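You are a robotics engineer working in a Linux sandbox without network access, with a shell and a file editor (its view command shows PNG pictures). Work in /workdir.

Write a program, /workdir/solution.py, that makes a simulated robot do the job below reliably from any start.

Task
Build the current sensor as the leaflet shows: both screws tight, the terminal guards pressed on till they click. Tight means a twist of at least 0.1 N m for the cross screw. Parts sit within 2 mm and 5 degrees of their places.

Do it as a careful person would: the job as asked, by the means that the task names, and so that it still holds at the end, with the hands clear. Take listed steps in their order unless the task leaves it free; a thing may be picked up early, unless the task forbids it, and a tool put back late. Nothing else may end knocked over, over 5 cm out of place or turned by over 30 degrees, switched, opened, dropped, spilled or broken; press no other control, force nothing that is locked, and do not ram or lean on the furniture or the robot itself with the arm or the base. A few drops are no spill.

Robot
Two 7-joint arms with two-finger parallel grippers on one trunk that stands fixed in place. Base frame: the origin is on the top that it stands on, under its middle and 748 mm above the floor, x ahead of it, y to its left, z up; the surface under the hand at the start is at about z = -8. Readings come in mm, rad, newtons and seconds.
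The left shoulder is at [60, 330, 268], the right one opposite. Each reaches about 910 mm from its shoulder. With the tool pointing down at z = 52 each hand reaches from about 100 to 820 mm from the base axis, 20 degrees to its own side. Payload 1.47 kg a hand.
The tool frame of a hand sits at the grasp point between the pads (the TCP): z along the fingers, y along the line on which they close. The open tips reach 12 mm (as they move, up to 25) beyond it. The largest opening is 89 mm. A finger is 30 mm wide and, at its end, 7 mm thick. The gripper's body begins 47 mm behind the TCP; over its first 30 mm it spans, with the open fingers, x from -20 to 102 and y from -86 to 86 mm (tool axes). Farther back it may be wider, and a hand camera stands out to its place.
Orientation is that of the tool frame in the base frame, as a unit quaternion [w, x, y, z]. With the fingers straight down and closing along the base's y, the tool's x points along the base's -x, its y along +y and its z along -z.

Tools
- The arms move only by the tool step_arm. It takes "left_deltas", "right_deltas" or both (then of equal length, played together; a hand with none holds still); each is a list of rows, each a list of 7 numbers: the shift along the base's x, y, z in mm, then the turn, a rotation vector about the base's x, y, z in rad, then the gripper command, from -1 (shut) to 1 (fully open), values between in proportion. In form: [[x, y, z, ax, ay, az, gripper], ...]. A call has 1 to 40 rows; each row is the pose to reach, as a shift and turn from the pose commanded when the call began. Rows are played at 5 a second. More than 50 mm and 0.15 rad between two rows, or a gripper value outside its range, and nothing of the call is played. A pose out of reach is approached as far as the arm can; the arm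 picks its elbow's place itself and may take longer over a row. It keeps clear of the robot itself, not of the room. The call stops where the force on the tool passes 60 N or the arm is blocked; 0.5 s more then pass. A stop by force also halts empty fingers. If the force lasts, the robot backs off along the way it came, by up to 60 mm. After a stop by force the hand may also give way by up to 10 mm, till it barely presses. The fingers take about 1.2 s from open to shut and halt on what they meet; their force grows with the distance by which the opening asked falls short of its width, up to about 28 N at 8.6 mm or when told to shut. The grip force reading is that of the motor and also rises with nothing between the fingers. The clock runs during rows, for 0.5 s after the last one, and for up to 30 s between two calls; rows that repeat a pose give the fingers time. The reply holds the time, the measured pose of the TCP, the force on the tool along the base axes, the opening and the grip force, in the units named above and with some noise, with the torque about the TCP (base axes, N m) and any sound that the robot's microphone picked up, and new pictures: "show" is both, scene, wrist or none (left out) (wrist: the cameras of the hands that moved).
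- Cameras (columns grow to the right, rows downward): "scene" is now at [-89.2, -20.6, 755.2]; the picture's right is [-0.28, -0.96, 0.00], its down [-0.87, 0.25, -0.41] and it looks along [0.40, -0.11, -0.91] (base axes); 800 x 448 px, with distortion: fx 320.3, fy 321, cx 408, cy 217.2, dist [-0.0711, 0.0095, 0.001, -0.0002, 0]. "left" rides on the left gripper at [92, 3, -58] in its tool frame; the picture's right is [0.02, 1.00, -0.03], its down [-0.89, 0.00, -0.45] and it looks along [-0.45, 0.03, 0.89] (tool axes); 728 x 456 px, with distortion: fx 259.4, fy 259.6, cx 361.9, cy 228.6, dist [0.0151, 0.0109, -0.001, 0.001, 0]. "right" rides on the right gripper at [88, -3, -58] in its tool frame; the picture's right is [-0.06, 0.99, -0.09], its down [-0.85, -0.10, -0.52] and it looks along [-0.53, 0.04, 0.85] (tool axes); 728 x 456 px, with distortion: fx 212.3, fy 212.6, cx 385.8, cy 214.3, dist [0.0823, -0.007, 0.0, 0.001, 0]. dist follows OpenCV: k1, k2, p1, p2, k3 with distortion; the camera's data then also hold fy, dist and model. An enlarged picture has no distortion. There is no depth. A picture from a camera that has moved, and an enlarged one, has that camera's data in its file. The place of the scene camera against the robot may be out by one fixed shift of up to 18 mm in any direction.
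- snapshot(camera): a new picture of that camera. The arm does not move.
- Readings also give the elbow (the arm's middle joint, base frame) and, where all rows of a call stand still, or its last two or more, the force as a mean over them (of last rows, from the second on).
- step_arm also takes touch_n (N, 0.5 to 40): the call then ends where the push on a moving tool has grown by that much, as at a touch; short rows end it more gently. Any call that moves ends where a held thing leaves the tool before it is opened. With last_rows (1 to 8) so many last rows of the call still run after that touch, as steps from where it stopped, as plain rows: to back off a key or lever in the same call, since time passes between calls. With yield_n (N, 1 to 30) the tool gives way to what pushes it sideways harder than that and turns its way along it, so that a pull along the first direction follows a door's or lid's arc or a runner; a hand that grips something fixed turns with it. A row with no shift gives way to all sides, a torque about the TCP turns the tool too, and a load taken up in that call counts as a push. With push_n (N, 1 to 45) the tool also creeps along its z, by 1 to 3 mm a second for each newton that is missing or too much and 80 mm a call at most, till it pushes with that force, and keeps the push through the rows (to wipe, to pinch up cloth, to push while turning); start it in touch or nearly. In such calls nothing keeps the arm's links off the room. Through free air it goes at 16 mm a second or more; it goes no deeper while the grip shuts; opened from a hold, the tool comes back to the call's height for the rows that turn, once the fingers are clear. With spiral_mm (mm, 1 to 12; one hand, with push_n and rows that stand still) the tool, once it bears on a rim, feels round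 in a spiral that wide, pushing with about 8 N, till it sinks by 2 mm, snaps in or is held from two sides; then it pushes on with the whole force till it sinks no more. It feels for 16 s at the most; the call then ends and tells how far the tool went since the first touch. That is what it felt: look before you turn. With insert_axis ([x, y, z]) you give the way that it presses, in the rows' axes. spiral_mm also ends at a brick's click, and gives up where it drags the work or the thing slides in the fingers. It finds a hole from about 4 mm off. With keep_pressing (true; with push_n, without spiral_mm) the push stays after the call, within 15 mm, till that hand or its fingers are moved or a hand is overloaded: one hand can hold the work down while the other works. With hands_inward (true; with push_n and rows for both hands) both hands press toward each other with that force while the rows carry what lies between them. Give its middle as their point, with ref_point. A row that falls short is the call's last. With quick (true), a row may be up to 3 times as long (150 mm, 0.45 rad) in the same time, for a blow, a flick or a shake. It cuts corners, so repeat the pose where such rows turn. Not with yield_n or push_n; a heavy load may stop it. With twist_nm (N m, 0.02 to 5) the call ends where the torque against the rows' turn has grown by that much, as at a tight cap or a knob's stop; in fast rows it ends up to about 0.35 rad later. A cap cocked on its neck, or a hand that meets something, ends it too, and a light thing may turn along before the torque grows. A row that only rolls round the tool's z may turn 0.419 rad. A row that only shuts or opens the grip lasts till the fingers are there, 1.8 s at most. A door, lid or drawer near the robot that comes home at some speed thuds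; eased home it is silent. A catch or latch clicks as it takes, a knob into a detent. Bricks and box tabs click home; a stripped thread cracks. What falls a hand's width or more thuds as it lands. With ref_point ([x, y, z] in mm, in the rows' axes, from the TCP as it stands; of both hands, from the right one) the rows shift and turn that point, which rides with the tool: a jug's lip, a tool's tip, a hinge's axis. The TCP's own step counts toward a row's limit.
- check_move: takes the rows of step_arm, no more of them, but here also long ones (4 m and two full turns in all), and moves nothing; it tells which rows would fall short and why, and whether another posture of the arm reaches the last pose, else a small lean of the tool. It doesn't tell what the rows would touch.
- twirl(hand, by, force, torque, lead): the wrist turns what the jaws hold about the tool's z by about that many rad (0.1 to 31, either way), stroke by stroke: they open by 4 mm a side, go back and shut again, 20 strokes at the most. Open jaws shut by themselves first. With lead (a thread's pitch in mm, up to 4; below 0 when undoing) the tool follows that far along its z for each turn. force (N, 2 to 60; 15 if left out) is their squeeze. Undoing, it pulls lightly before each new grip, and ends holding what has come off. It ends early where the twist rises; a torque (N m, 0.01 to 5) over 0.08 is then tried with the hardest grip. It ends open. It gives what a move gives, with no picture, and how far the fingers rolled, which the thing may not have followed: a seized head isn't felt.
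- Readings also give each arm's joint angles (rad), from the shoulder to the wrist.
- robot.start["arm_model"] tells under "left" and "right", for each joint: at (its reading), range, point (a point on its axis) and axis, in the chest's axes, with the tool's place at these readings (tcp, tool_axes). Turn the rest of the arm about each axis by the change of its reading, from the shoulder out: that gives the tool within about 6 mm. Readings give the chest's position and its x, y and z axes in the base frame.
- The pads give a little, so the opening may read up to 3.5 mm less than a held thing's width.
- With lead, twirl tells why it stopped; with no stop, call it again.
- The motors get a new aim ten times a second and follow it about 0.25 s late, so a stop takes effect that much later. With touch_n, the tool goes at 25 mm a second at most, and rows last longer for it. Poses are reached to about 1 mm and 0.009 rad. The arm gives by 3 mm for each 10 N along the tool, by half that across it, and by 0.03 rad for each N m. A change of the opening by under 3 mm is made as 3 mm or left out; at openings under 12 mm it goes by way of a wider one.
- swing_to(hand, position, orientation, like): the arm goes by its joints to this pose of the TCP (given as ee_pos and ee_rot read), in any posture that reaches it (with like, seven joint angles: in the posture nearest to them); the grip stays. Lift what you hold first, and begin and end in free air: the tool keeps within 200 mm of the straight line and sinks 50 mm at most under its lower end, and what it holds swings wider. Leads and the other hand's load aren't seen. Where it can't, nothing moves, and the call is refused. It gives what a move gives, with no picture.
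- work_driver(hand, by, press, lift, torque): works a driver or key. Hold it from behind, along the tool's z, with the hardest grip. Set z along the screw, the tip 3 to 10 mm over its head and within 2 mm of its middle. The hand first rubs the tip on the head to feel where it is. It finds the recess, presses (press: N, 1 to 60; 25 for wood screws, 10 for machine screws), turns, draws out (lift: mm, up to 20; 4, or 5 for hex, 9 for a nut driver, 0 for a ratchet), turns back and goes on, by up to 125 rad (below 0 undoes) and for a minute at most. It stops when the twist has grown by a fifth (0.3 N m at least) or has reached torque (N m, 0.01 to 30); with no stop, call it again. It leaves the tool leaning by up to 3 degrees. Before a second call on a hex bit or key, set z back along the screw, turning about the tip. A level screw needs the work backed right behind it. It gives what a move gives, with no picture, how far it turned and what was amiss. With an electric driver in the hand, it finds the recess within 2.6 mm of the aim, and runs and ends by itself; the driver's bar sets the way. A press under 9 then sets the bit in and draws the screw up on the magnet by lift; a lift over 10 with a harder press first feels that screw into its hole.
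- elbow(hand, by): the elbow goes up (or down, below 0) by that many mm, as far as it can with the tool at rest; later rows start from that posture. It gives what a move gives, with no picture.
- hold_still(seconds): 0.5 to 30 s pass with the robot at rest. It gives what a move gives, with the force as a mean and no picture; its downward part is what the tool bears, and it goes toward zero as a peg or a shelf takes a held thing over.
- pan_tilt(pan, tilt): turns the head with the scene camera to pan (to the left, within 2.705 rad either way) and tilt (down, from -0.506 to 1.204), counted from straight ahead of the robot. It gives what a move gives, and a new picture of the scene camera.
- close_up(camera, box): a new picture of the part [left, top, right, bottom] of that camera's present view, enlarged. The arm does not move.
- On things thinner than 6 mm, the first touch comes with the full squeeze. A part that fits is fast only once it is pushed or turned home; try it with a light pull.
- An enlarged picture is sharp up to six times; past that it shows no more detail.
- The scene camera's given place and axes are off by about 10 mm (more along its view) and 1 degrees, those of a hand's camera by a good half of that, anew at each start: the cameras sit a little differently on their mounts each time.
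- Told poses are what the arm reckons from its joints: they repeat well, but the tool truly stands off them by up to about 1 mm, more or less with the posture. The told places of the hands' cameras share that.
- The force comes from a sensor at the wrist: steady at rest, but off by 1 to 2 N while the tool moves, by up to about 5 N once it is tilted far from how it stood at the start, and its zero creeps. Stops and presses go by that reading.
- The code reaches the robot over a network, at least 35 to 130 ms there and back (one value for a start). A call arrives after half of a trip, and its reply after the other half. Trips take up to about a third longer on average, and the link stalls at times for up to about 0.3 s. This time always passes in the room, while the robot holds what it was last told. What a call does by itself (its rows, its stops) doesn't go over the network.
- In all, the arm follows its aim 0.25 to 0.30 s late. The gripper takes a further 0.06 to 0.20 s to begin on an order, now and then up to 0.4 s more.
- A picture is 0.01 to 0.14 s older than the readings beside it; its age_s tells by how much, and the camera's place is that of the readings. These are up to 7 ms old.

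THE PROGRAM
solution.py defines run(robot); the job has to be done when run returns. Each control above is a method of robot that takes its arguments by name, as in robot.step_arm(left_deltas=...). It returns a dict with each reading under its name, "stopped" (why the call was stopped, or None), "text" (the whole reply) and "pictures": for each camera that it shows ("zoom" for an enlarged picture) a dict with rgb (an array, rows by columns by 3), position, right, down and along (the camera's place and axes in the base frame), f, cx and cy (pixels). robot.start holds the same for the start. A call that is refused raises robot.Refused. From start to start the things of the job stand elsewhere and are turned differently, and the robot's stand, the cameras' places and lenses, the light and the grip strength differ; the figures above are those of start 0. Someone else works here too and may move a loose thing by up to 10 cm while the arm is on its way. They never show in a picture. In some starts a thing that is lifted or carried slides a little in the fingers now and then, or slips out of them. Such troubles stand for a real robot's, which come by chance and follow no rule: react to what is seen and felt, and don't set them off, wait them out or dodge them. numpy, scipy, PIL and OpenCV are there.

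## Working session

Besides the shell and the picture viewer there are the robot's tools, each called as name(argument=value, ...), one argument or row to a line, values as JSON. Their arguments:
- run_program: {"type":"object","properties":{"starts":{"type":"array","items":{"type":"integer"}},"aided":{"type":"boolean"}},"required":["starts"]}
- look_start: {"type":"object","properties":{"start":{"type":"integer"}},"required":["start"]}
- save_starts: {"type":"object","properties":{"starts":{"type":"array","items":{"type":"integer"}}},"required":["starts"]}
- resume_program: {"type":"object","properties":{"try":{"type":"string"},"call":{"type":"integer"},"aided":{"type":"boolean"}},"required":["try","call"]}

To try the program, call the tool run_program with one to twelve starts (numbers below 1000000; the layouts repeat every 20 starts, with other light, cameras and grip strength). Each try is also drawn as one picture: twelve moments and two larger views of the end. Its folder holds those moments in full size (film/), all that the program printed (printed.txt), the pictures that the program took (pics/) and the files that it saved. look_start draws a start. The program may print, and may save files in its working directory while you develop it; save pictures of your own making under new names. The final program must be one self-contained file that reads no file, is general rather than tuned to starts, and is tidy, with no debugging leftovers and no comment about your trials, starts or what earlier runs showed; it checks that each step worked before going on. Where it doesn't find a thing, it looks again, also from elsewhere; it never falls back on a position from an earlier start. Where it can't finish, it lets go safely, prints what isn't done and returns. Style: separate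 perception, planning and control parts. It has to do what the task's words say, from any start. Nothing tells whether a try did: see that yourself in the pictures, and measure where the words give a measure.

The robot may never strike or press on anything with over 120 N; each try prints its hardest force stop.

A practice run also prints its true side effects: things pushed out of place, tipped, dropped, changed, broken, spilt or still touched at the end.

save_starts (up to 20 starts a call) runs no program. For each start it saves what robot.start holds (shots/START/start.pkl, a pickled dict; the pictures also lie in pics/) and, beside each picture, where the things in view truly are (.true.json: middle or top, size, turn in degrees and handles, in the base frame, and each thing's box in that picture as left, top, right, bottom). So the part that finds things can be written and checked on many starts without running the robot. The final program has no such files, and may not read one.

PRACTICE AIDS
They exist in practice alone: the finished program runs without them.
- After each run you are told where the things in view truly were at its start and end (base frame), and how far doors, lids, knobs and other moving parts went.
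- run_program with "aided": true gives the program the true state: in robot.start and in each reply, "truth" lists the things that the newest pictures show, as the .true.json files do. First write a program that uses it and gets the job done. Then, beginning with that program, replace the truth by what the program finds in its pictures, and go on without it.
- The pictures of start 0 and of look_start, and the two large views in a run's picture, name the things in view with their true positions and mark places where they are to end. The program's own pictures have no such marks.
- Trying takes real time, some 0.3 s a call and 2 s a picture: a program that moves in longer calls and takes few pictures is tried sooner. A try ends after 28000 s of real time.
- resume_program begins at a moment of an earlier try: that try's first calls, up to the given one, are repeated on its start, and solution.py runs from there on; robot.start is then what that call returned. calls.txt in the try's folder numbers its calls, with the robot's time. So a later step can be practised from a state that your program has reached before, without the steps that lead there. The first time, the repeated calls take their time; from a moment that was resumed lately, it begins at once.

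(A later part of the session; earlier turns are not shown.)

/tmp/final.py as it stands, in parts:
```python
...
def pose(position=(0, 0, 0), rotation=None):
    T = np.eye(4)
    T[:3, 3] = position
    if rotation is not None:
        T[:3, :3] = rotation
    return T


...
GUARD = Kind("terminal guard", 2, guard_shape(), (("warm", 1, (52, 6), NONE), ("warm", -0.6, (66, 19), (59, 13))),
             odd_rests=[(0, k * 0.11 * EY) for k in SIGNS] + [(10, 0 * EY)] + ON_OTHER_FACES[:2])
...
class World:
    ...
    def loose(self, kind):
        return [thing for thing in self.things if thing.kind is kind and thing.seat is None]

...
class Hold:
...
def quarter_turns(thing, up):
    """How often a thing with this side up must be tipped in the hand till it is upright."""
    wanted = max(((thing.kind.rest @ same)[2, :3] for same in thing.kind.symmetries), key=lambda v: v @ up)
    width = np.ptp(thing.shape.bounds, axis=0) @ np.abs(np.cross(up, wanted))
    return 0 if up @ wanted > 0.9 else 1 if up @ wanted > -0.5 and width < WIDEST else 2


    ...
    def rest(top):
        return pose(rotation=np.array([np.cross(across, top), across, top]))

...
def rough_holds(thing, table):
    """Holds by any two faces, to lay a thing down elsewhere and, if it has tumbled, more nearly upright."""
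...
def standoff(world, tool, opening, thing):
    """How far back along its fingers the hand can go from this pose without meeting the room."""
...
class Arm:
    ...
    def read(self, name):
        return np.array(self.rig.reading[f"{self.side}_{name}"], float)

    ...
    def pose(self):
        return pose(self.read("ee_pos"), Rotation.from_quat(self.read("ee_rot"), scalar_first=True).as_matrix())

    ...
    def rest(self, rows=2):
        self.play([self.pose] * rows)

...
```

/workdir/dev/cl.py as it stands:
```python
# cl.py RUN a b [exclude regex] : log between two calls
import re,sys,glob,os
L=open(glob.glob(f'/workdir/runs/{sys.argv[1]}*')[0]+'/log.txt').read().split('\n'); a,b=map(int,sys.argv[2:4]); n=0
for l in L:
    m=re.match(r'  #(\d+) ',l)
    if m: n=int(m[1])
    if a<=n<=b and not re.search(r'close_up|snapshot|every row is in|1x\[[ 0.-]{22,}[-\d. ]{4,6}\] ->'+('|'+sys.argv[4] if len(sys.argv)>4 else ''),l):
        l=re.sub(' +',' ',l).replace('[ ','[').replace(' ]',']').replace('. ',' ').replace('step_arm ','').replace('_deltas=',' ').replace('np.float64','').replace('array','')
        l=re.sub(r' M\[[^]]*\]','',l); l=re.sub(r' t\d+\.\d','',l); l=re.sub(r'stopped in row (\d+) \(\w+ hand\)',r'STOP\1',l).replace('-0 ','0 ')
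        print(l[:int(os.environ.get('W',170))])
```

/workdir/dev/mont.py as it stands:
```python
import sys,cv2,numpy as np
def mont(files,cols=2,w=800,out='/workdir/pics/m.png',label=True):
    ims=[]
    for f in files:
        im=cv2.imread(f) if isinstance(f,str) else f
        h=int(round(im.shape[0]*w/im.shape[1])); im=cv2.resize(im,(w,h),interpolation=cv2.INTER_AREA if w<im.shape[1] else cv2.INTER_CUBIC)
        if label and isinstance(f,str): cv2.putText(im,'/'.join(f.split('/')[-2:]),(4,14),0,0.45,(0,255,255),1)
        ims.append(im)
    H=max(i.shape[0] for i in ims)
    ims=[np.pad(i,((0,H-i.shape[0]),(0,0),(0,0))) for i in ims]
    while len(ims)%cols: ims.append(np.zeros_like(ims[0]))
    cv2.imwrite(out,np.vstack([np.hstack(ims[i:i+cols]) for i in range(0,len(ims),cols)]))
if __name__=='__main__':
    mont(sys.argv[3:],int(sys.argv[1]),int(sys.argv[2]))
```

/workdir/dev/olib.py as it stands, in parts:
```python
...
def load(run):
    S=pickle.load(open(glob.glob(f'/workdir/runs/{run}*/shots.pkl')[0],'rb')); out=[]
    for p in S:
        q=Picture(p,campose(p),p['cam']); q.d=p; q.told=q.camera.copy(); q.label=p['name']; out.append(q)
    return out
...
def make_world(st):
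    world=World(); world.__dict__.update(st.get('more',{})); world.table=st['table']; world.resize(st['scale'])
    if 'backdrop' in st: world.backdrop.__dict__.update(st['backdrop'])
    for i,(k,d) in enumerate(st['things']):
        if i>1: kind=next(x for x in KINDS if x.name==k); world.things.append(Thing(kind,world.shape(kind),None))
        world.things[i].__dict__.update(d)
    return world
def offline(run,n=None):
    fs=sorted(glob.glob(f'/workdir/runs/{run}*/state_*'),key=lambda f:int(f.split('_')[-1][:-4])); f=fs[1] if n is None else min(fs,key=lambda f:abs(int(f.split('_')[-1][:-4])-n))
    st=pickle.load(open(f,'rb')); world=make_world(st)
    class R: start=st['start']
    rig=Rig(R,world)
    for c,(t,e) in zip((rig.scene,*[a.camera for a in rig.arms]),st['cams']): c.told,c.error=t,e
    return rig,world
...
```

```bash
cd /workdir; cat src/50_control.py; W=150 python3 dev/cl.py 063_start324 965 1160 | sed 's/ stops so far.*N//' | grep -v "touch_n=5\|^check\|^neigh"
```

```text
# ----------------------------------------------------------------------------------------------
# Control: arms and cameras
# ----------------------------------------------------------------------------------------------

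class Trouble(Exception):
    """A step did not work."""


class Unreachable(Trouble):
    """The arm found no way to a pose."""


class Lost(Trouble):
    """A thing is not where it was thought to be."""

    def __init__(self, thing, how):
        super().__init__(f"the {thing.kind.name} {how}")
        self.thing = thing


class Rig:
    """The robot with its newest readings."""

    def __init__(self, robot, world):
        self.robot, self.world, self.reading = robot, world, robot.start
        self.random = np.random.default_rng(0)
        self.heard = ""
        self.arms = [Arm(self, side, world) for side in ("left", "right")]
        self.scene = Camera(self, "scene", robot.start["pictures"]["scene"])

    def call(self, control, **arguments):
        try:
            reply = getattr(self.robot, control)(**arguments)
        except self.robot.Refused as refusal:
            raise Unreachable(f"{control} was refused: {refusal}") from refusal
        if "left_ee_pos" in reply:
            self.reading = reply
        self.heard += str(reply.get("heard", ""))
        return reply

    @property
    def planners(self):
        return {arm: arm.lone_planner for arm in self.arms}

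    def turn_head(self, pan, tilt_down):
        self.scene.told = told_pose(self.call("pan_tilt", pan=pan, tilt=tilt_down)["pictures"]["scene"])


def told_pose(data):
    axes = Rotation.from_matrix(np.column_stack([data["right"], data["down"], data["along"]]))
    return pose(data["position"], axes.as_matrix())


class Camera:
    """A camera, fixed or on an arm, and the error of its told pose."""

    def __init__(self, rig, name, data, arm=None):
        self.rig, self.name, self.arm = rig, name, arm
        self.lens = Picture(data, np.eye(4), name)
        self.told = inverse(self.carrier) @ told_pose(data)
        self.error = np.eye(4)

    @property
    def carrier(self):
        return self.arm.pose if self.arm else np.eye(4)

    @property
    def mount(self):
        return self.told @ self.error

    def picture(self, data):
        picture = Picture(data, told_pose(data) @ self.error, self.name)
        picture.screens = [(hand_shape(round(self.arm.gap)), self.arm.pose)] if self.arm else []
        picture.balls = np.vstack([arm.body[:Planner.FAR_FROM_HAND if arm is self.arm else None]
                                   for arm in self.rig.arms])
        return picture

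    def whole(self):
        return self.picture(self.rig.call("snapshot", camera=self.name)["pictures"][self.name])

    def part(self, middle, zoom):
        """An enlarged picture round a pixel of the whole view."""
        half = self.lens.size / 2 / np.clip(zoom, 1, 6)
        middle = np.clip(middle, half, self.lens.size - half)
        box = np.round([*(middle - half), *(middle + half)]).astype(int).tolist()
        return self.picture(self.rig.call("close_up", camera=self.name, box=box)["pictures"]["zoom"])

    def close_up(self, points, margin=0.0):
        """An enlarged picture of these points and of so many mm round them."""
        local = apply(inverse(self.carrier @ self.mount), np.atleast_2d(points))
        pixels = self.lens.pixels(local[:, None] + margin * np.array([EX, -EX, EY, -EY])).reshape(-1, 2)
        pixels = np.clip(pixels, 0, self.lens.size)
        low, high = pixels.min(0), pixels.max(0)
        return self.part((low + high) / 2, (self.lens.size / (high - low + 1)).min())

    def mosaic(self, points, zoom):
        """One large picture of the area that these points cover, pieced together from enlarged ones."""
        pixels = self.lens.pixels(apply(inverse(self.carrier @ self.mount), points))
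        pixels = pixels[self.lens.contains(pixels)]
        tile, low, high = self.lens.size / zoom, pixels.min(0), pixels.max(0)
        counts = np.ceil((high - low + 1) / (0.85 * tile))
        cell = (high - low + 1) / counts
        tiles = [self.part(low + (index + 0.5) * cell, zoom) for index in np.unique((pixels - low) // cell, axis=0)]
        return pieced(tiles, self.whole())


class Arm:
    """One arm with its gripper, its camera and what it holds."""

    def __init__(self, rig, side, world):
        self.rig, self.side, self.world = rig, side, world
        self.camera = Camera(rig, side, rig.reading["pictures"][side], self)
        self._planner = Planner(Chain(rig.reading, side), world)
        self.opening = FULL_GAP
        self.load = self.load_pose = self.hold = None

    def read(self, name):
        return np.array(self.rig.reading[f"{self.side}_{name}"], float)

    @property
    def pose(self):
        return pose(self.read("ee_pos"), Rotation.from_quat(self.read("ee_rot"), scalar_first=True).as_matrix())

    @property
    def joints(self):
        return self.read("joint angles")

    @property
    def gap(self):
        return float(self.read("finger_gap"))

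    @property
    def other(self):
        return next(arm for arm in self.rig.arms if arm is not self)

    @property
    def body(self):
        """The arm and its load as balls."""
        balls = self._planner.body(self.joints)
        if self.load:
            centres = apply(self.pose @ self.load_pose, np.linspace(*self.load.shape.bounds, 6))
            balls = np.vstack([balls, np.column_stack([centres, np.full(6, 30)])])
        return balls

    @property
    def planner(self):
        """The arm's planner for the present opening and load and for where the other arm is."""
        planner = self._planner.holding(self.gap, self.load, self.load_pose)
        planner.other = self.other.body
        return planner

    @property
    def lone_planner(self):
        """The arm's planner for when the other arm is parked."""
        planner, other = self.planner, self.other._planner
        planner.other = other.body(other.home_posture) + (0, 0, 0, 15)
        return planner

    def rows(self, poses, start):
        """The rows for these poses, in the whole steps in which the arm moves."""
        rows, spin = [], np.zeros(3)
        for T in poses:
            shift, short = difference(start, T)
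            shift, short = shift.round(), short * (np.abs(short) > 0.0055)
            alike = short + 2 * np.pi * np.outer((0, -1, 1), unit(short))
            spin = alike[np.linalg.norm(alike - spin, axis=1).argmin()]
            rows.append([*shift.tolist(), *spin.tolist(), float(np.clip(2 * self.opening / FULL_GAP - 1, -1, 1))])
        return {f"{self.side}_deltas": rows}

    def play(self, poses, **options):
        """Moves through the poses, one row each; tells why it stopped early, or None."""
        start = self.pose
        for k in range(0, len(poses), 40):
            chunk = poses[k:k + 40]
            stopped = self.rig.call("step_arm", **self.rows(chunk, start), **options)["stopped"]
            self.check_load(stopped)
            if stopped:
                return stopped
            start = chunk[-1]
        return None

    def check_load(self, stopped):
        if self.load and (self.gap < 1.5 or "left the tool" in (stopped or "")):
            thing, self.load = self.load, None
            thing.pose = self.pose @ self.load_pose
            raise Lost(thing, "has slipped out of the fingers")

    def move(self, target, step=30.0, **options):
        return self.play(blend(self.pose, target, step), **options)

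    def shift(self, shift, step=30.0, **options):
        return self.move(shifted(self.pose, shift), step, **options)

    def rest(self, rows=2):
        self.play([self.pose] * rows)

    def grip(self, opening):
        if opening != self.opening:
            self.opening = opening
            self.rest()

    def release(self, spare):
        """Lets go of the load, with the fingers that much wider."""
        thing, self.load = self.load, None
        thing.pose = self.pose @ self.load_pose
        self.grip(max(self.hold.width + spare, 13))

    def reaches(self, poses):
        """Whether the robot itself finds all these poses in reach."""
        thinned = poses[::-1][::len(poses) // 40 + 1][::-1]
        try:
            return "fall short" not in self.rig.call("check_move", **self.rows(thinned, self.pose))["text"]
        except Unreachable:
            return False

    def ways(self, target, ahead):
        """The ways that the arm can go from its posture to the target, with the strain from there on; best first."""
        planner = self.planner
        paths = [(planner.follow(self.joints, way + ahead), way) for way in planner.routes(self.pose, target)]
        return sorted(((planner.strain(path[len(way) - 1:]).max(), way) for path, way in paths if path is not None),
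                      key=lambda option: option[0] + 0.05 * len(option[1]))

    def travel(self, target, onward=()):
        """Goes through free air to the target, in a posture that also reaches the onward poses."""
        planner = self.planner
        ahead = [T for a, b in zip([target, *onward], onward) for T in blend(a, b, 50, 0.25)]
        postures, strains = planner.postures([target, *ahead])
        bearable = np.inf if self.load else min(strains, default=np.inf) + 1.5
        for strain, way in self.ways(target, ahead):
            if strain < bearable + 3 * (len(way) < 8) and self.reaches(way + ahead):
                return self.pass_through(way)
        for posture in postures[np.argsort(strains + 0.2 * np.abs(postures - self.joints).sum(1))][:3]:
            try:
                self.swing_above(target, posture)
            except Unreachable:
                continue
            way = blend(self.pose, target)
            if self.reaches(way + ahead):
                return self.pass_through(way)
        planner.setbacks.append((planner.HOPELESS, [*onward, target][0]))
        raise Unreachable(f"the {self.side} arm finds no way to {target[:3, 3].round()}")

    def pass_through(self, way):
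        """Plays a planned way; a load is carried gently."""
        if self.load:
            way = [T for a, b in zip([self.pose, *way], way) for T in blend(a, b, 24, 0.146)]
        stopped = self.play(way)
        shift, spin = difference(self.pose, way[-1])
        if stopped or norm(shift) > 6 or norm(spin) > 0.05:
            self._planner.setbacks.append((3, way[-1]))
            raise Unreachable(f"the {self.side} arm did not get through: {stopped}")

    def airy(self, T, posture):
        """The way up from a pose to where the hand has room to swing, and the posture there."""
        planner, way = self.planner, [T]
        while planner.hand_room(way[-1])[0] < 70 and len(way) < 8 and way[-1][2, 3] < 400:
            path = planner.follow(posture, [shifted(way[-1], 25 * EZ)])
            if path is None or np.diff(planner.hand_room([way[-1], shifted(way[-1], 25 * EZ)]))[0] < -1:
                break
            way, posture = way + [shifted(way[-1], 25 * EZ)], path[0]
        return way, posture

    def swing_above(self, target, posture):
        """Changes the posture by the joints and ends above the target."""
        way, _ = self.airy(self.pose, self.joints)
        if len(way) > 1:
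            self.pass_through(way[1:])
        stations = self.planner.swings(self.joints, self.airy(target, posture)[1], self.rig.random)
        if stations is None:
            raise Unreachable(f"the {self.side} arm has no room to change its posture")
        for q in stations:
            self.swing(q)

    def swing(self, posture):
        """Goes to a posture by the joints; where that is refused, leads the tool along the same way."""
        count = int(np.abs(posture - self.joints).max() / 0.1) + 2
        way = self._planner.chain.forward(np.linspace(self.joints, posture, count))[0]
        quaternion = Rotation.from_matrix(way[-1, :3, :3]).as_quat(scalar_first=True)
        try:
            stopped = self.rig.call("swing_to", hand=self.side, position=way[-1, :3, 3].tolist(),
                                    orientation=quaternion.tolist(), like=posture.tolist())["stopped"]
        except Unreachable:
            way = [T for a, b in zip([self.pose, *way[1:]], way[1:]) for T in blend(a, b)]
            if not self.reaches(way):
                raise
            stopped = self.play(way)
            log('swing by rows', posture, self.joints)  # DEV
        self.check_load(stopped)
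        if stopped:
            raise Trouble(f"the {self.side} arm was stopped: {stopped}")

    def park(self):
        """Takes the arm up and aside, out of the other's way and out of the scene camera's view."""
        home = self._planner.home
        if norm(self.pose[:2, 3] - home[:2, 3]) > 10 or self.pose[2, 3] < home[2, 3] - 10:
            try:
                self.swing_above(home, self._planner.home_posture)
            except Unreachable:
                self.travel(home)

    def view(self, point, yaw, slant, distance):
        """The tool pose from which the camera looks at the point: from the side yaw, slant off the vertical."""
        mount = self.camera.mount
        T = tool_down((0, 0, 0), yaw, np.arctan2(-mount[0, 2], mount[2, 2]) - slant)
        return shifted(T, point + distance * rot(EZ * yaw) @ rot(EY * slant) @ EZ - T[:3, :3] @ mount[:3, 3])
 #965 swing_to hand=right position=[310 -410 320.] like=[0.91 -1.13 -0.65 2.35 -0.6 1.79 0.46] -> [310.0, -410.6, 320.2] F[-0.2, -0.8, -0.6] g0.0 [0.8
 #966 left 2x[0 0 0 0 0 0 -0.47] -> [309.6, 409.5, 319.9] F[-0.2, 0.0, -0.3] g23.9 
 #967 swing_to hand=left position=[134.01 -180.7 166.29] like=[2.97 0.09 -1.52 2.44 0.23 0.2 3.02] -> [133.9, -180.6, 166.1] F[0.3, -0.7, -0.7] g23.9 
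 #969 left 2x[0 0 -50 0 0 0 -0.47] -> [134.2, -181.0, 116.7] F[0.5, -0.6, -0.5] g23.9 
 #972 left 1x[44 9 5 0 0 0 -0.47] -> [177.5, -171.9, 122.0] F[0.0, -0.8, -0.6] g23.9 
 #975 left 2x[-35 -53 0 0 0 0 -0.47] -> [143.2, -224.7, 121.2] F[0.4, -0.7, 0.1] g23.9 
anyhow (0.72, (2.49), ([150.33, -263.77, -7.72]), 0) (0.72, (2.44), ([150.34, -263.77, -7.73]), 0)
look terminal guard 0.72 [150.33 -263.77 -7.72] [0.4 -0.73 -1.02] 0 views 3
plan left 6.1 hold [32.76 0 29.34] [-0.48 0 -0.88] open 10 to [320 -440 -6.71] [0 0 1.] 8
 #978 swing_to hand=left position=[140.99 -215.12 102.33] like=[1.9 0.29 -0.4 2.32 0.56 0.07 2.75] -> [140.9, -215.0, 102.0] F[-0.1, -1.0, -0.5] g23.9
 #980 left 2x[0 0 -50 0 0 0 -0.47] -> [141.5, -214.9, 52.3] F[0.2, -0.5, -0.4] g23.9 
TROUBLE Lost('the terminal guard has been moved') ['fit_part', 'fetch', 'make_way', 'take', 'seize'] call 982
===== terminal guard call 982 real 2668
 #983 left 2x[0 0 50 0 0 0 -0.47] -> [140.7, -214.1, 101.8] F[0.8, -0.8, -0.7] g23.9 
 #984 swing_to hand=left position=[310 410 320.] like=[0.92 -1.13 -0.65 2.35 -0.6 1.79 0.46] -> [309.8, 410.4, 320.0] F[-0.3, -0.3, -0.3] g23.9 [0.83 
survey 
 bar rack 0.84 [454 172 -1.] 0 
 board rack 0.90 [316 -273 -2.] 0 
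< truncated lines 324-339 >
...256 -101 0 0 -0.31 -0.47] right hand would fall short: row 2, 3, 4, 5, 6 (row 2: the arm would meet the robot's body; 
TROUBLE Unreachable('the right arm finds no way to [191 -327 136.]') ['fit_part', 'fetch', 'take', 'seize', 'travel'] call 1013
===== terminal guard call 1013 real 2738
plans [('right', 9.3, [188.0, -312.0, 0.0])] cpu 299
 #1014 swing_to hand=right position=[434.16 -412.98 182.37] like=[1.45 0.12 -2.14 2.4 -2.19 -0.74 -1.31] -> [434.7, -412.8, 182.0] F[0.2, -0.5, -0.4] 
 #1015 swing_to hand=right position=[249.76 -250.45 138.46] like=[1.78 0.17 -1.56 2.41 -2.9 -1.01 -1.52] -> [249.6, -249.9, 138.2] F[0.2, -0.7, -0.6] 
 #1016 swing_to hand=right position=[191.35 -326.92 160.91] like=[-0.38 -0.61 0.24 2.77 -2.97 -0.97 -2.05] -> [191.5, -327.2, 160.9] F[0.4, -0.5, -0.8
 #1017 check_move right 33x[215 286 -101 0 0 -3.45 -0.47] right hand would fall short: row 2, 3, 4, 5, 6, 7, 8 (row 2: the arm would meet the robot's 
 #1018 swing_to hand=right position=[394.2 163.85 368.54] like=[-0.11 -0.23 1.05 2.18 -0.25 0.19 -0.85] -> [394.0, 164.4, 368.5] F[-0.1, -0.6, -0.3] g
 #1019 swing_to hand=right position=[315.42 24.57 241.9] like=[-0.46 0.15 1.89 2.83 0.96 -1.07 -1.04] REFUSED it found no way there; nothing moved
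 #1021 right 13x[-79 -140 -127 0.67 0.21 -0.46 -0.47] -> [315.2, 24.3, 241.1] F[0.0, -1.0, -0.1] g23.9 [0.77 -0.47 0.24 2.73 -2.27 0.39 1.93] 
swing by rows [-0.46 0.15 1.89 2.83 0.96 -1.07 -1.04] [0.77 -0.47 0.24 2.73 -2.27 0.39 1.93]
 #1022 swing_to hand=right position=[191.35 -326.92 160.92] like=[-1.68 1.08 2.43 2.86 2.5 -1.29 -0.51] REFUSED it found no way there; nothing moved
 #1023 check_move right 24x[-124 -351 -80 0.98 1.2 -2.22 -0.47] right hand would fall short: row 21, 22, 23, 24 (row 21: the arm would meet the robot'
 #1024 swing_to hand=right position=[470.77 -29.32 292.72] like=[0.26 -0.3 0.5 2.58 0.67 -0.07 -0.35] -> [470.8, -29.5, 292.6] F[-0.2, -0.7, -0.6] g23
 #1025 swing_to hand=right position=[242.74 40.24 107.67] like=[-0.11 0.04 1.48 2.9 0.64 -0.53 0.26] REFUSED it found no way there; nothing moved
 #1027 right 11x[-228 70 -185 0.1 0.35 0.08 -0.47] -> [242.7, 40.8, 107.4] F[-0.1, -0.8, -1.0] g23.9 [0.4 0.01 0.97 2.91 0.59 -0.52 0.32] 
swing by rows [-0.11 0.04 1.48 2.9 0.64 -0.53 0.26] [0.4 0.01 0.97 2.91 0.59 -0.52 0.32]
 #1028 swing_to hand=right position=[191.35 -326.92 160.92] like=[-1.68 1.08 2.43 2.86 2.5 -1.29 -0.51] REFUSED it found no way there; nothing moved
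 #1030 right 21x[-51 -368 54 -0.04 0.82 -1.69 -0.47] -> [191.1, -326.4, 162.0] F[0.1, -0.6, -0.5] g23.9 [0.32 -0.61 -0.18 2.77 3.02 -0.97 -1.54] 
swing by rows [-1.68 1.08 2.43 2.86 2.5 -1.29 -0.51] [0.32 -0.61 -0.18 2.77 3.02 -0.97 -1.54]
 #1031 check_move right 33x[215 285 -102 0 0.01 -3.46 -0.47] right hand would fall short: row 2, 3, 4, 5, 6, 7, 31, 32, 33 (row 2: the arm would meet 
TROUBLE Unreachable('the right arm finds no way to [191 -327 136.]') ['fit_part', 'fetch', 'take', 'seize', 'travel'] call 1031
===== terminal guard call 1031 real 2773
plans [None] cpu 302
make way terminal guard [188.3 -312.23 0.08] 4.984506548590995
 #1032 swing_to hand=right position=[413.54 -579.15 540.6] like=[0.41 -0.82 -0.46 2.1 2.08 -0.59 -0.11] -> [413.6, -579.6, 540.8] F[-0.4, -0.9, 0.6] g
 #1033 swing_to hand=right position=[609.37 -203.25 443.61] like=[0.97 -0.39 -0.7 2.27 0.04 0.1 0.01] -> [609.7, -203.0, 443.9] F[0.0, -0.9, -0.3] g23
 #1034 swing_to hand=right position=[310 -410 320.] like=[0.91 -1.13 -0.65 2.35 -0.6 1.79 0.46] -> [309.5, -409.8, 319.9] F[0.2, -0.3, -0.8] g23.9 [0.
 #1035 check_move left 33x[108 -779 -298 -0.34 -0.42 -1.34 -0.47] left hand would fall short: row 23 (row 23: the arm would meet the robot's body; sho
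 #1036 check_move left 26x[108 -779 -298 -0.34 -0.42 -1.34 -0.47] left hand would fall short: row 21 (row 21: the arm would meet the robot's body; sho
 #1037 swing_to hand=left position=[482.47 1.21 377.27] like=[0.74 -0.17 -0.01 1.99 -0.27 0.85 0.63] -> [482.1, 2.3, 376.9] F[0.5, -0.3, 0.0] g23.9 [0
 #1038 swing_to hand=left position=[175.4 -250.25 116.3] like=[1.09 0.34 0.25 2.18 -0.39 0.15 0.31] -> [175.3, -250.2, 115.8] F[0.1, -0.6, -0.3] g23.9
 #1039 check_move left 14x[242 -118 -94 0 0 0 -0.47] left hand would fall short: row 4 (row 4: the arm would meet the robot's body; short by 37.0 mm a
 #1040 swing_to hand=left position=[175.41 -250.26 116.3] like=[1.33 0.33 0.04 2.19 -0.09 0.13 0.08] -> [175.6, -250.3, 116.7] F[0.3, -1.0, -0.5] g23.
 #1041 check_move left 14x[242 -118 -95 0 0 0 -0.47] left hand would fall short: row 3, 4 (row 3: the arm would meet the robot's body; short by 3.0 mm
 #1042 swing_to hand=left position=[175.41 -250.25 116.3] like=[0.93 0.36 0.4 2.16 -0.58 0.17 0.45] -> [176.1, -249.8, 116.2] F[0.3, -0.6, -0.4] g23.9
 #1043 check_move left 14x[242 -119 -95 0 0 0 -0.47] left hand would fall short: row 4 (row 4: the arm would meet the robot's body; short by 39.0 mm a
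TROUBLE Unreachable('the left arm finds no way to [175 -250 116.]') ['fit_part', 'fetch', 'make_way', 'take', 'seize', 'travel'] call 1043
===== terminal guard call 1043 real 2801
plans [None] cpu 313
make way terminal guard [188.3 -312.23 0.08] 6.617725998898432
 #1044 swing_to hand=left position=[454.23 198.27 210.1] like=[0.79 -0.18 -0.27 2.33 -0.53 1.04 0.14] -> [453.7, 196.8, 209.6] F[0.1, 0.8, 0.0] g23.9 
 #1045 swing_to hand=left position=[310 410 320.] like=[0.92 -1.13 -0.65 2.35 -0.6 1.79 0.46] -> [309.8, 410.1, 319.6] F[-0.2, -0.3, -0.3] g23.9 [0.85
 #1046 swing_to hand=right position=[462.16 -189.75 458.3] like=[0.7 -0.87 -0.4 2.62 2.16 0.39 0.36] -> [462.8, -190.0, 458.1] F[-0.3, -1.4, 0.3] g23.
 #1047 swing_to hand=right position=[175.41 -250.26 291.29] like=[0.93 -0.37 0.15 2.39 2.88 -1.51 -0.64] -> [175.2, -250.5, 291.1] F[0.2, -0.1, -0.3] 
 #1048 check_move right 17x[151 -180 -269 0 0 -0.8 -0.47] right hand would fall short: row 8 (row 8: the arm would meet the robot's body; short by 37.
 #1049 right 2x[0 0 50 0 0 0 -0.47] -> [175.0, -250.3, 341.2] F[-0.2, -0.1, -0.7] g23.9 
 #1050 swing_to hand=right position=[175.41 -250.26 291.29] like=[0.66 -0.4 0.36 2.39 2.92 -1.48 -0.75] -> [174.9, -250.2, 291.0] F[0.4, -0.3, -0.1] g
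 #1051 check_move right 17x[152 -180 -269 0 0 -0.8 -0.47] right hand would fall short: row 8 (row 8: the arm would meet the robot's body; short by 37.
 #1052 right 2x[0 0 50 0 0 0 -0.47] -> [175.1, -250.1, 341.4] F[0.1, -0.2, -0.4] g23.9 
 #1053 swing_to hand=right position=[175.41 -250.26 291.29] like=[0.44 -0.44 0.51 2.38 2.96 -1.47 -0.86] -> [175.4, -249.8, 290.7] F[0.2, -0.6, 0.1] g
 #1054 check_move right 17x[151 -181 -269 0 0 -0.8 -0.47] right hand would fall short: row 8 (row 8: the arm would meet the robot's body; short by 37.
TROUBLE Unreachable('the right arm finds no way to [175 -250 116.]') ['fit_part', 'fetch', 'make_way', 'take', 'seize', 'travel'] call 1054
===== terminal guard call 1054 real 2839
plans [None] cpu 327
make way terminal guard [188.3 -312.23 0.08] 6.300690505216966
 #1055 right 2x[0 0 50 0 0 0 -0.47] -> [174.9, -250.2, 341.7] F[0.3, -0.3, -0.3] g23.9 
 #1056 swing_to hand=right position=[311.14 -621.46 628.87] like=[0.71 -1.55 -0.47 2.48 1.09 -0.62 0.65] -> [311.2, -621.6, 629.1] F[-0.5, -1.1, 1.0] 
 #1057 swing_to hand=right position=[428.68 -44.96 549.72] like=[0.96 -0.66 -0.4 2.5 -0.66 -0.22 0.29] -> [428.4, -44.5, 549.5] F[0.0, -1.2, 0.2] g23.
 #1058 swing_to hand=right position=[310 -410 320.] like=[0.91 -1.13 -0.65 2.35 -0.6 1.79 0.46] -> [309.3, -410.3, 320.1] F[0.4, -0.6, -0.6] g23.9 [0.
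 #1059 swing_to hand=left position=[175.42 -250.25 116.31] like=[1.84 0.37 -0.42 2.16 0.58 0.17 2.71] -> [175.3, -251.1, 116.1] F[0.1, -0.8, -0.3] g23
 #1060 check_move left 20x[151 461 -94 0 0 -0.8 -0.47] left hand would fall short: row 4 (row 4: the arm would meet the robot's body; short by 37.0 mm
 #1061 swing_to hand=left position=[175.42 -250.25 116.31] like=[1.84 0.37 -0.42 2.16 0.58 0.17 2.71] -> [176.0, -250.9, 116.7] F[0.4, -0.8, -0.2] g23
 #1062 check_move left 20x[150 460 -95 0 0 -0.8 -0.47] left hand would fall short: row 4 (row 4: the arm would meet the robot's body; short by 39.0 mm
 #1063 swing_to hand=left position=[175.42 -250.25 116.31] like=[1.83 0.37 -0.41 2.16 0.57 0.17 2.72] -> [176.0, -250.9, 116.7] F[0.2, -1.1, -0.2] g23
 #1064 check_move left 20x[150 460 -95 0 0 -0.8 -0.47] left hand would fall short: row 4 (row 4: the arm would meet the robot's body; short by 39.0 mm
TROUBLE Unreachable('the left arm finds no way to [175 -250 116.]') ['fit_part', 'fetch', 'make_way', 'take', 'seize', 'travel'] call 1064
===== terminal guard call 1064 real 2867
plans [None] cpu 338
make way terminal guard [188.3 -312.23 0.08] 7.075138403038172
 #1065 swing_to hand=left position=[310 410 320.] like=[0.92 -1.13 -0.65 2.35 -0.6 1.79 0.46] -> [310.1, 410.0, 319.8] F[0.0, -0.5, 0.3] g23.9 [0.85 -
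 #1066 swing_to hand=right position=[218.59 -457.95 96.91] like=[0.71 -1.17 -1.74 2.38 -0.44 1.63 -2.08] -> [218.9, -458.0, 97.1] F[0.2, -1.3, -0.7] g
 #1068 right 1x[0 0 -25 0 0 0 -0.47] -> [219.2, -458.1, 71.8] F[0.2, -1.4, -0.3] g23.9 
 #1072 right 1x[44 9 5 0 0 0 -0.47] -> [262.5, -448.6, 77.1] F[0.3, -1.5, -0.4] g23.9 
 #1075 right 2x[-88 -18 0 0 0 0 -0.47] -> [174.6, -466.4, 76.5] F[0.5, -0.9, -0.8] g23.9 
anyhow (0.74, (2.49), ([188.16, -311.52, -6.52]), 0) (0.74, (2.44), ([188.16, -311.52, -6.52]), 0)
look terminal guard 0.74 [188.16 -311.52 -6.52] [-0.14 0.71 0.19] 0 views 3
plan right 7.5 hold [8.9 0 28.32] [0.48 0 -0.88] open 10 to [320 -440 -6.71] [0 0 1.] 7
 #1078 right 1x[0 0 25 0 0 0 -0.47] -> [174.9, -466.5, 102.2] F[0.3, -0.9, -0.7] g23.9 
 #1079 swing_to hand=right position=[360.03 -673.03 138.95] like=[0.64 -0.2 -1.4 2.41 -0.77 0.67 -0.56] -> [360.4, -673.2, 139.2] F[0.1, -0.5, -0.4] g
 #1080 swing_to hand=right position=[484.07 -566.98 193.28] like=[1.4 0.35 -1.74 2.42 -0.86 0.55 -1.75] -> [484.4, -566.9, 193.4] F[0.2, -0.6, 0.3] g2
 #1081 swing_to hand=right position=[189.76 -319.23 227.52] like=[1.41 0.66 -2.37 2.67 -2.61 -1.54 0.01] -> [189.0, -318.7, 227.6] F[0.6, -0.9, -0.7] 
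 #1082 check_move right 14x[129 -113 -206 0 0 0 -0.47] right hand would fall short: row 5, 6 (row 5: the arm would meet the robot's body; short by 7.0
 #1083 right 3x[0 0 75 0 0 0 -0.47] -> [189.8, -319.1, 302.7] F[0.3, -0.6, -0.9] g23.9 
 #1084 swing_to hand=right position=[189.76 -319.23 227.51] like=[0.3 -0.54 -0.67 2.59 -3.02 -1.23 1.06] REFUSED it found no way there; nothing moved
 #1085 check_move right 21x[0 0 -75 0 0 0 -0.47] right hand would fall short: row 12, 13, 14, 15, 16, 17, 18, 19, 20, 21 (row 12: the arm would meet t
 #1086 swing_to hand=right position=[189.72 -319.34 227.42] like=[1.23 0.8 -2.29 2.69 -2.58 -1.63 -0.16] -> [189.8, -318.9, 227.2] F[0.3, -0.5, 0.0] g
 #1087 check_move right 14x[128 -112 -206 0 0 0 -0.47] right hand would fall short: row 4, 5, 6, 7 (row 4: the arm would meet the robot's body; short 
TROUBLE Unreachable('the right arm finds no way to [190 -319 53.]') ['fit_part', 'fetch', 'make_way', 'take', 'seize', 'travel'] call 1087
===== terminal guard call 1087 real 2941
plans [None] cpu 374
make way terminal guard [188.16 -311.52 0.27] 7.509538715365628
 #1088 right 3x[0 0 75 0 0 0 -0.47] -> [189.5, -319.5, 302.5] F[0.6, -0.8, -0.8] g23.9 
 #1089 swing_to hand=right position=[327.56 -538.08 199.54] like=[0.92 -0.14 -2.27 2.47 -2.14 -0.98 -0.49] -> [327.6, -537.8, 199.1] F[0.3, -0.6, 0.0]
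 #1090 swing_to hand=right position=[134.36 -631.89 105.14] like=[1.26 0.36 -2.2 2.75 -0.52 0.78 -0.97] -> [134.2, -632.4, 105.1] F[0.6, -0.9, -0.3] g
 #1091 swing_to hand=right position=[22.22 -758.72 161.39] like=[0.18 0.42 -1.47 2.43 -0.83 0.85 -0.57] -> [21.7, -759.0, 162.3] F[0.4, -0.5, 0.2] g23
 #1092 swing_to hand=right position=[213.69 -433.81 97.1] like=[0.69 -0.97 -1.75 2.48 -0.32 1.53 -2.21] -> [213.7, -433.5, 97.4] F[0.1, -1.1, -0.4] g2
 #1094 right 1x[0 0 -25 0 0 0 -0.47] -> [213.7, -433.6, 72.0] F[0.2, -0.6, -0.1] g23.9 
 #1098 right 1x[44 9 5 0 0 0 -0.47] -> [257.6, -424.7, 77.5] F[0.0, -0.8, -0.6] g23.9 
 #1101 right 2x[-88 -18 0 0 0 0 -0.47] -> [170.2, -442.7, 77.4] F[0.7, -1.0, -0.1] g23.9 
anyhow (0.74, (2.49), ([188.28, -311.51, -6.92]), 0) (0.74, (2.44), ([188.28, -311.5 , -6.92]), 0)
look terminal guard 0.74 [188.28 -311.51 -6.92] [0.12 0.01 -0.4] 0 views 3
plan right 7.5 hold [-31.71 0 25.15] [0.87 0 -0.5] open 10 to [320 -440 -6.71] [0 0 1.] 7
 #1105 right 5x[31 71 -42 0 0 0 -0.47] -> [200.8, -371.3, 35.0] F[0.3, -1.1, -0.4] g23.9 
at grasp [-0.54 2.36 -0.67]
 #1112 right 2x[7 -34 20 0 0 0 -0.47] -> [202.3, -379.8, 39.7] F[0.3, -1.1, -0.6] g23.9 
TROUBLE Lost('the terminal guard did not come between the fingers') ['fit_part', 'fetch', 'make_way', 'take', 'seize', 'grasp'] call 1112
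===== terminal guard call 1112 real 3010
 #1113 right 7x[0 0 175 0 0 0 -0.47] -> [201.8, -378.8, 214.2] F[0.3, -1.2, -0.4] g23.9 [0.38 -1.05 -1.26 2.6 -0.08 1.72 -2.01] 
 #1114 swing_to hand=right position=[310 -410 320.] like=[0.91 -1.13 -0.65 2.35 -0.6 1.79 0.46] -> [310.6, -410.8, 319.8] F[0.6, -0.5, -0.6] g23.9 [0.
survey 
 bar rack 0.84 [454 172 -1.] 0 
 board rack 0.91 [316 -273 -2.] 0 
 screw holder 0.57 [242 -38 -0.] 0 
 screwdriver 0.70 [486 -153 8.] 90 
 terminal guard 0.83 [188 -312 0.] 0
plans [None] cpu 413
make way terminal guard [188.3 -312.23 0.08] 8.128723550619913
 #1133 right 27x[-153 244 -248 -0.71 -0.88 -1.23 -0.47] -> [157.5, -166.3, 71.4] F[0.3, -0.7, 0.5] g23.9 [1.11 0.27 0.3 2.45 -0.36 1.48 3.06] 
 #1137 right 1x[-44 -9 5 0 0 0 -0.47] -> [113.8, -175.2, 77.2] F[0.6, -0.6, 0.5] g23.9 
 #1140 right 2x[88 18 -1 0 0 0 -0.47] -> [200.5, -157.5, 76.0] F[0.1, -0.7, 0.1] g23.9 
anyhow (0.58, (2.33), ([189 , -311.41, -7.74]), 0) (0.59, (2.28), ([189 , -311.42, -7.74]), 0)
look terminal guard 0.58 [189 -311.41 -7.74] [0.7 0.82 -1.03] 0 views 3
plan right 7.1 hold [-57.05 0 25.97] [0.87 0 -0.5] open 10 to [320 -440 -6.71] [0 0 1.] 7
 #1143 right 2x[0 0 50 0 0 0 -0.47] -> [200.4, -157.4, 126.2] F[0.3, -0.5, 0.1] g23.9 
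 #1144 swing_to hand=right position=[206.89 -396.97 110.65] like=[0.57 -1.14 -1.65 2.6 -0.4 1.56 -2.04] -> [206.7, -396.6, 110.4] F[0.4, -0.9, -0.4] g
 #1146 right 2x[0 0 -75 0 0 0 -0.47] -> [207.3, -396.7, 35.0] F[0.5, -0.6, -0.1] g23.9 
at grasp [-0.94 1.98 -0.77]
 #1152 right 2x[0 0 0 0 0 0 -1.] -> [201.0, -369.4, 19.0] F[0.2, -0.9, 0.2] g13.7 
 #1153 right 4x[0 0 30 0 0 0 -1.] -> [200.8, -369.0, 48.5] F[0.4, -0.7, -0.6] g13.7 
 #1155 right 12x[131 -127 1 0 0 0 -1.] -> [279.7, -445.4, 57.3] F[0.6, -1.0, -0.1] g0.0 [0.96 -1.22 -1.87 2.3 -0.45 1.48 -2.04] STOP8: the held thing 
TROUBLE Lost('the terminal guard has slipped out of the fingers') ['fit_part', 'fetch', 'make_way', 'lay_down', 'travel', 'pass_through', 'play', 'che
===== terminal guard call 1155 real 3101
 #1156 right 2x[0 0 50 0 0 0 -1.] -> [279.3, -445.1, 107.6] F[0.7, -1.0, -0.3] g0.0 
 #1157 swing_to hand=right position=[310 -410 320.] like=[0.91 -1.13 -0.65 2.35 -0.6 1.79 0.46] -> [309.9, -409.6, 320.2] F[0.7, -0.2, -0.4] g0.0 [0.8
```

```bash
cd /workdir; grep -H "^look" runs/*/log.txt | grep -v "screw" | awk '{t=$(NF-2); if (t>55) print}' | cut -c6-150 | awk -F: '{c[$1]++; if(c[$1]<=3) print}'; echo; grep -h "slipped" runs/0[3-6]*/log.txt | grep TROUBLE | sed 's/ has slipped.*//' | sort | uniq -c; ls -d runs/0[3-6]* | wc -l
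cat > /tmp/v.py <<'E'
exec(open('/workdir/dev/olib.py').read())
run='/workdir/runs/063_start409'; D=pickle.load(open(run+'/kept.pkl','rb'))
for n in (1452,):
    d=min((d for d in D if d['label']=='look'),key=lambda d:abs(d['n']-n))
    rig,world=offline('063_start409',1387)
    w=make_world(d['world']); world.things[2:]=w.things[2:]
    g=world.loose(GUARD)[0]; g.pose=d['fit']
    for h in rough_holds(g,world.table):
        if quarter_turns(g,h.rest[2,:3])==0: print(h.tips[:3,3],h.tips[:3,2],h.tips[:3,0],round(h.cost,1),standoff(world,g.pose@h.tool,23,g))
E
python3 /tmp/v.py
```

```text
009_start109/log.txt:look core 0.9559892792535303 0.958379578317326 [-1.45 -1.44 -0.12]
009_start109/log.txt:look core 0.9320195084909576 0.9457032278276233 [-0.19 -0.96 -0.18]
009_start109/log.txt:look bar 0.9857806431541501 0.9791647171499559 [-0.8  -0.97 -0.41]
012_start109/log.txt:look core 0.9519458057217285 0.9349962192431068 [-1.04 -1.02  0.34]
012_start109/log.txt:look core 0.9370647799236964 0.9480908326506676 [-0.34 -0.85 -0.21]
012_start109/log.txt:look bar 0.9828042123104892 0.9830036527938675 [-1.21  1.25  2.13]
013_start109/log.txt:look hood 0.9775282102699994 0.9925823266519823 [-1.08  1.33 -0.41]
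014_start109/log.txt:look terminal guard 0.7544969787453042 0.8541109331685194 [-0.38  0.03 -0.91]
015_start109/log.txt:look terminal guard 0.7439176428079803 0.8716934537561346 [-0.5  -0.   -0.67]
026_start109/log.txt:look terminal guard 0.7631776758669949 0.7292884641772311 [1.12 0.31 0.41]
026_start109/log.txt:look terminal guard 0.8150753514991007 0.8630121521698862 [-0.23  1.21  3.97]
030_start126/log.txt:look bar 0.51 [314.   153.77  23.5 ] [ -8.52 -25.74   2.99] 63 views 3
030_start126/log.txt:look bar 0.4 [309.   176.59  35.41] [-12.6   -2.89  14.74] 59 views 3
030_start126/log.txt:look bar 0.49 [305.23 161.27  18.05] [-17.3  -18.67  -2.32] 98 views 3
030_start131/log.txt:look core 0.86 [225.85 -46.03   1.66] [14.73 -0.51  8.36] 90 views 3
030_start131/log.txt:look core 0.83 [225.71 -46.03   1.88] [-0.13  0.    0.23] 90 views 3
033_start124/log.txt:look terminal guard 0.76 [476.13 -62.18   1.39] [-3.05 -0.2   1.56] 91 views 3
033_start124/log.txt:look terminal guard 0.59 [325.93 181.52  50.57] [-1.03  1.26  0.56] 90 views 3
035_start127/log.txt:look terminal guard 0.88 [431.07  35.71   5.14] [-7.26 -1.47  7.61] 90 views 3
035_start127/log.txt:look terminal guard 0.86 [431.21  35.57   4.97] [ 0.14 -0.14 -0.17] 90 views 3
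035_start127/log.txt:look terminal guard 0.87 [320.1  290.04   5.23] [-6.98 -0.35  7.69] 90 views 3
042_start139/log.txt:look core 0.77 [347.72 -35.07  21.59] [ 5.14  2.56 12.8 ] 103 views 3
042_start139/log.txt:look core 0.78 [349.14 -34.7   21.52] [ 1.42  0.37 -0.07] 103 views 3
042_start139/log.txt:look core 0.77 [348.68 -35.37  21.58] [-0.46 -0.67  0.06] 103 views 3
042_start164/log.txt:look core 0.84 [341.53 -17.76  20.13] [-21.03  33.52  11.71] 90 views 3
042_start164/log.txt:look core 0.81 [342.38 -17.54  19.93] [ 0.85  0.22 -0.2 ] 90 views 3
042_start164/log.txt:look sensing block 0.64 [407.1  -38.21  18.69] [10.08 -3.04  5.53] 92 views 3
046_start151/log.txt:look core 0.36 [414.    11.01  29.42] [26.95 33.75 13.78] 113 views 3
046_start151/log.txt:look core 0.14 [390.17 -10.06   5.23] [  3.12  12.68 -26.48] 87 views 3
063_start324/log.txt:look terminal guard 0.86 [ 241.92 -365.76    0.76] [-6.64 -1.56  7.46] 90 views 3
063_start324/log.txt:look terminal guard 0.8 [ 242.31 -366.82    0.75] [ 0.39 -1.06 -0.01] 90 views 3
063_start324/log.txt:look terminal guard 0.74 [ 314.08 -437.33   50.48] [0.29 0.78 0.11] 90 views 3
063_start409/log.txt:look core 0.76 [316.3  217.56   7.77] [ 0.37 -0.19  1.95] 90 views 3
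063_start409/log.txt:look terminal guard 0.85 [408.13  63.67   7.66] [ 37.27  38.61 -43.42] 94 views 3
063_start409/log.txt:look terminal guard 0.8 [408.44  63.68   6.29] [ 0.31  0.01 -1.37] 90 views 3

      8 TROUBLE Lost('the bar
      2 TROUBLE Lost('the board
     13 TROUBLE Lost('the core
      3 TROUBLE Lost('the hood
      3 TROUBLE Lost('the screw
      1 TROUBLE Lost('the screwdriver
      5 TROUBLE Lost('the sensing block
     16 TROUBLE Lost('the terminal guard
100
[36.17  0.   12.71] [-0.88  0.   -0.48] [-0.48  0.    0.88] 2.1 90
[39.5   0.   14.53] [-0.88  0.   -0.48] [-0.48  0.    0.88] 3.2 80
[43.01  0.   16.45] [-0.88  0.   -0.48] [-0.48  0.    0.88] 4.4 80
[24.38  0.   12.71] [-0.88  0.   -0.48] [-0.48  0.    0.88] 1.3 90
[27.72  0.   14.53] [-0.88  0.   -0.48] [-0.48  0.    0.88] 2.4 80
[31.23  0.   16.45] [-0.88  0.   -0.48] [-0.48  0.    0.88] 3.6 80
[34.74  0.   18.37] [-0.88  0.   -0.48] [-0.48  0.    0.88] 4.8 80
[12.6   0.   12.71] [-0.88  0.   -0.48] [-0.48  0.    0.88] 0.6 90
[15.93  0.   14.53] [-0.88  0.   -0.48] [-0.48  0.    0.88] 1.7 80
[19.44  0.   16.45] [-0.88  0.   -0.48] [-0.48  0.    0.88] 2.9 80
[22.95  0.   18.37] [-0.88  0.   -0.48] [-0.48  0.    0.88] 4.1 80
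[ 0.81  0.   12.71] [-0.88  0.   -0.48] [-0.48  0.    0.88] 1.3 90
[ 4.15  0.   14.53] [-0.88  0.   -0.48] [-0.48  0.    0.88] 2.4 80
[ 7.66  0.   16.45] [-0.88  0.   -0.48] [-0.48  0.    0.88] 3.6 80
[11.17  0.   18.37] [-0.88  0.   -0.48] [-0.48  0.    0.88] 4.8 80
[-10.97   0.    12.71] [-0.88  0.   -0.48] [-0.48  0.    0.88] 2.1 90
[-7.64  0.   14.53] [-0.88  0.   -0.48] [-0.48  0.    0.88] 3.2 80
[-4.13  0.   16.45] [-0.88  0.   -0.48] [-0.48  0.    0.88] 4.4 80
[-0.62  0.   18.37] [-0.88  0.   -0.48] [-0.48  0.    0.88] 5.6 80
[-12.32   0.     6.67] [-0.5   0.   -0.87] [ 0.87  0.   -0.5 ] 2.6 10
[-10.43   0.     9.97] [-0.5   0.   -0.87] [ 0.87  0.   -0.5 ] 3.8 10
[-5.81  0.    6.67] [-0.5   0.   -0.87] [ 0.87  0.   -0.5 ] 1.9 10
[-3.92  0.    9.97] [-0.5   0.   -0.87] [ 0.87  0.   -0.5 ] 3.0 10
[0.7  0.   6.67] [-0.5   0.   -0.87] [ 0.87  0.   -0.5 ] 1.1 10
[2.59 0.   9.97] [-0.5   0.   -0.87] [ 0.87  0.   -0.5 ] 2.2 10
[7.22 0.   6.67] [-0.5   0.   -0.87] [ 0.87  0.   -0.5 ] 1.9 10
[9.11 0.   9.97] [-0.5   0.   -0.87] [ 0.87  0.   -0.5 ] 3.0 10
[13.73  0.    6.67] [-0.5   0.   -0.87] [ 0.87  0.   -0.5 ] 2.6 10
[15.62  0.    9.97] [-0.5   0.   -0.87] [ 0.87  0.   -0.5 ] 3.8 10
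```

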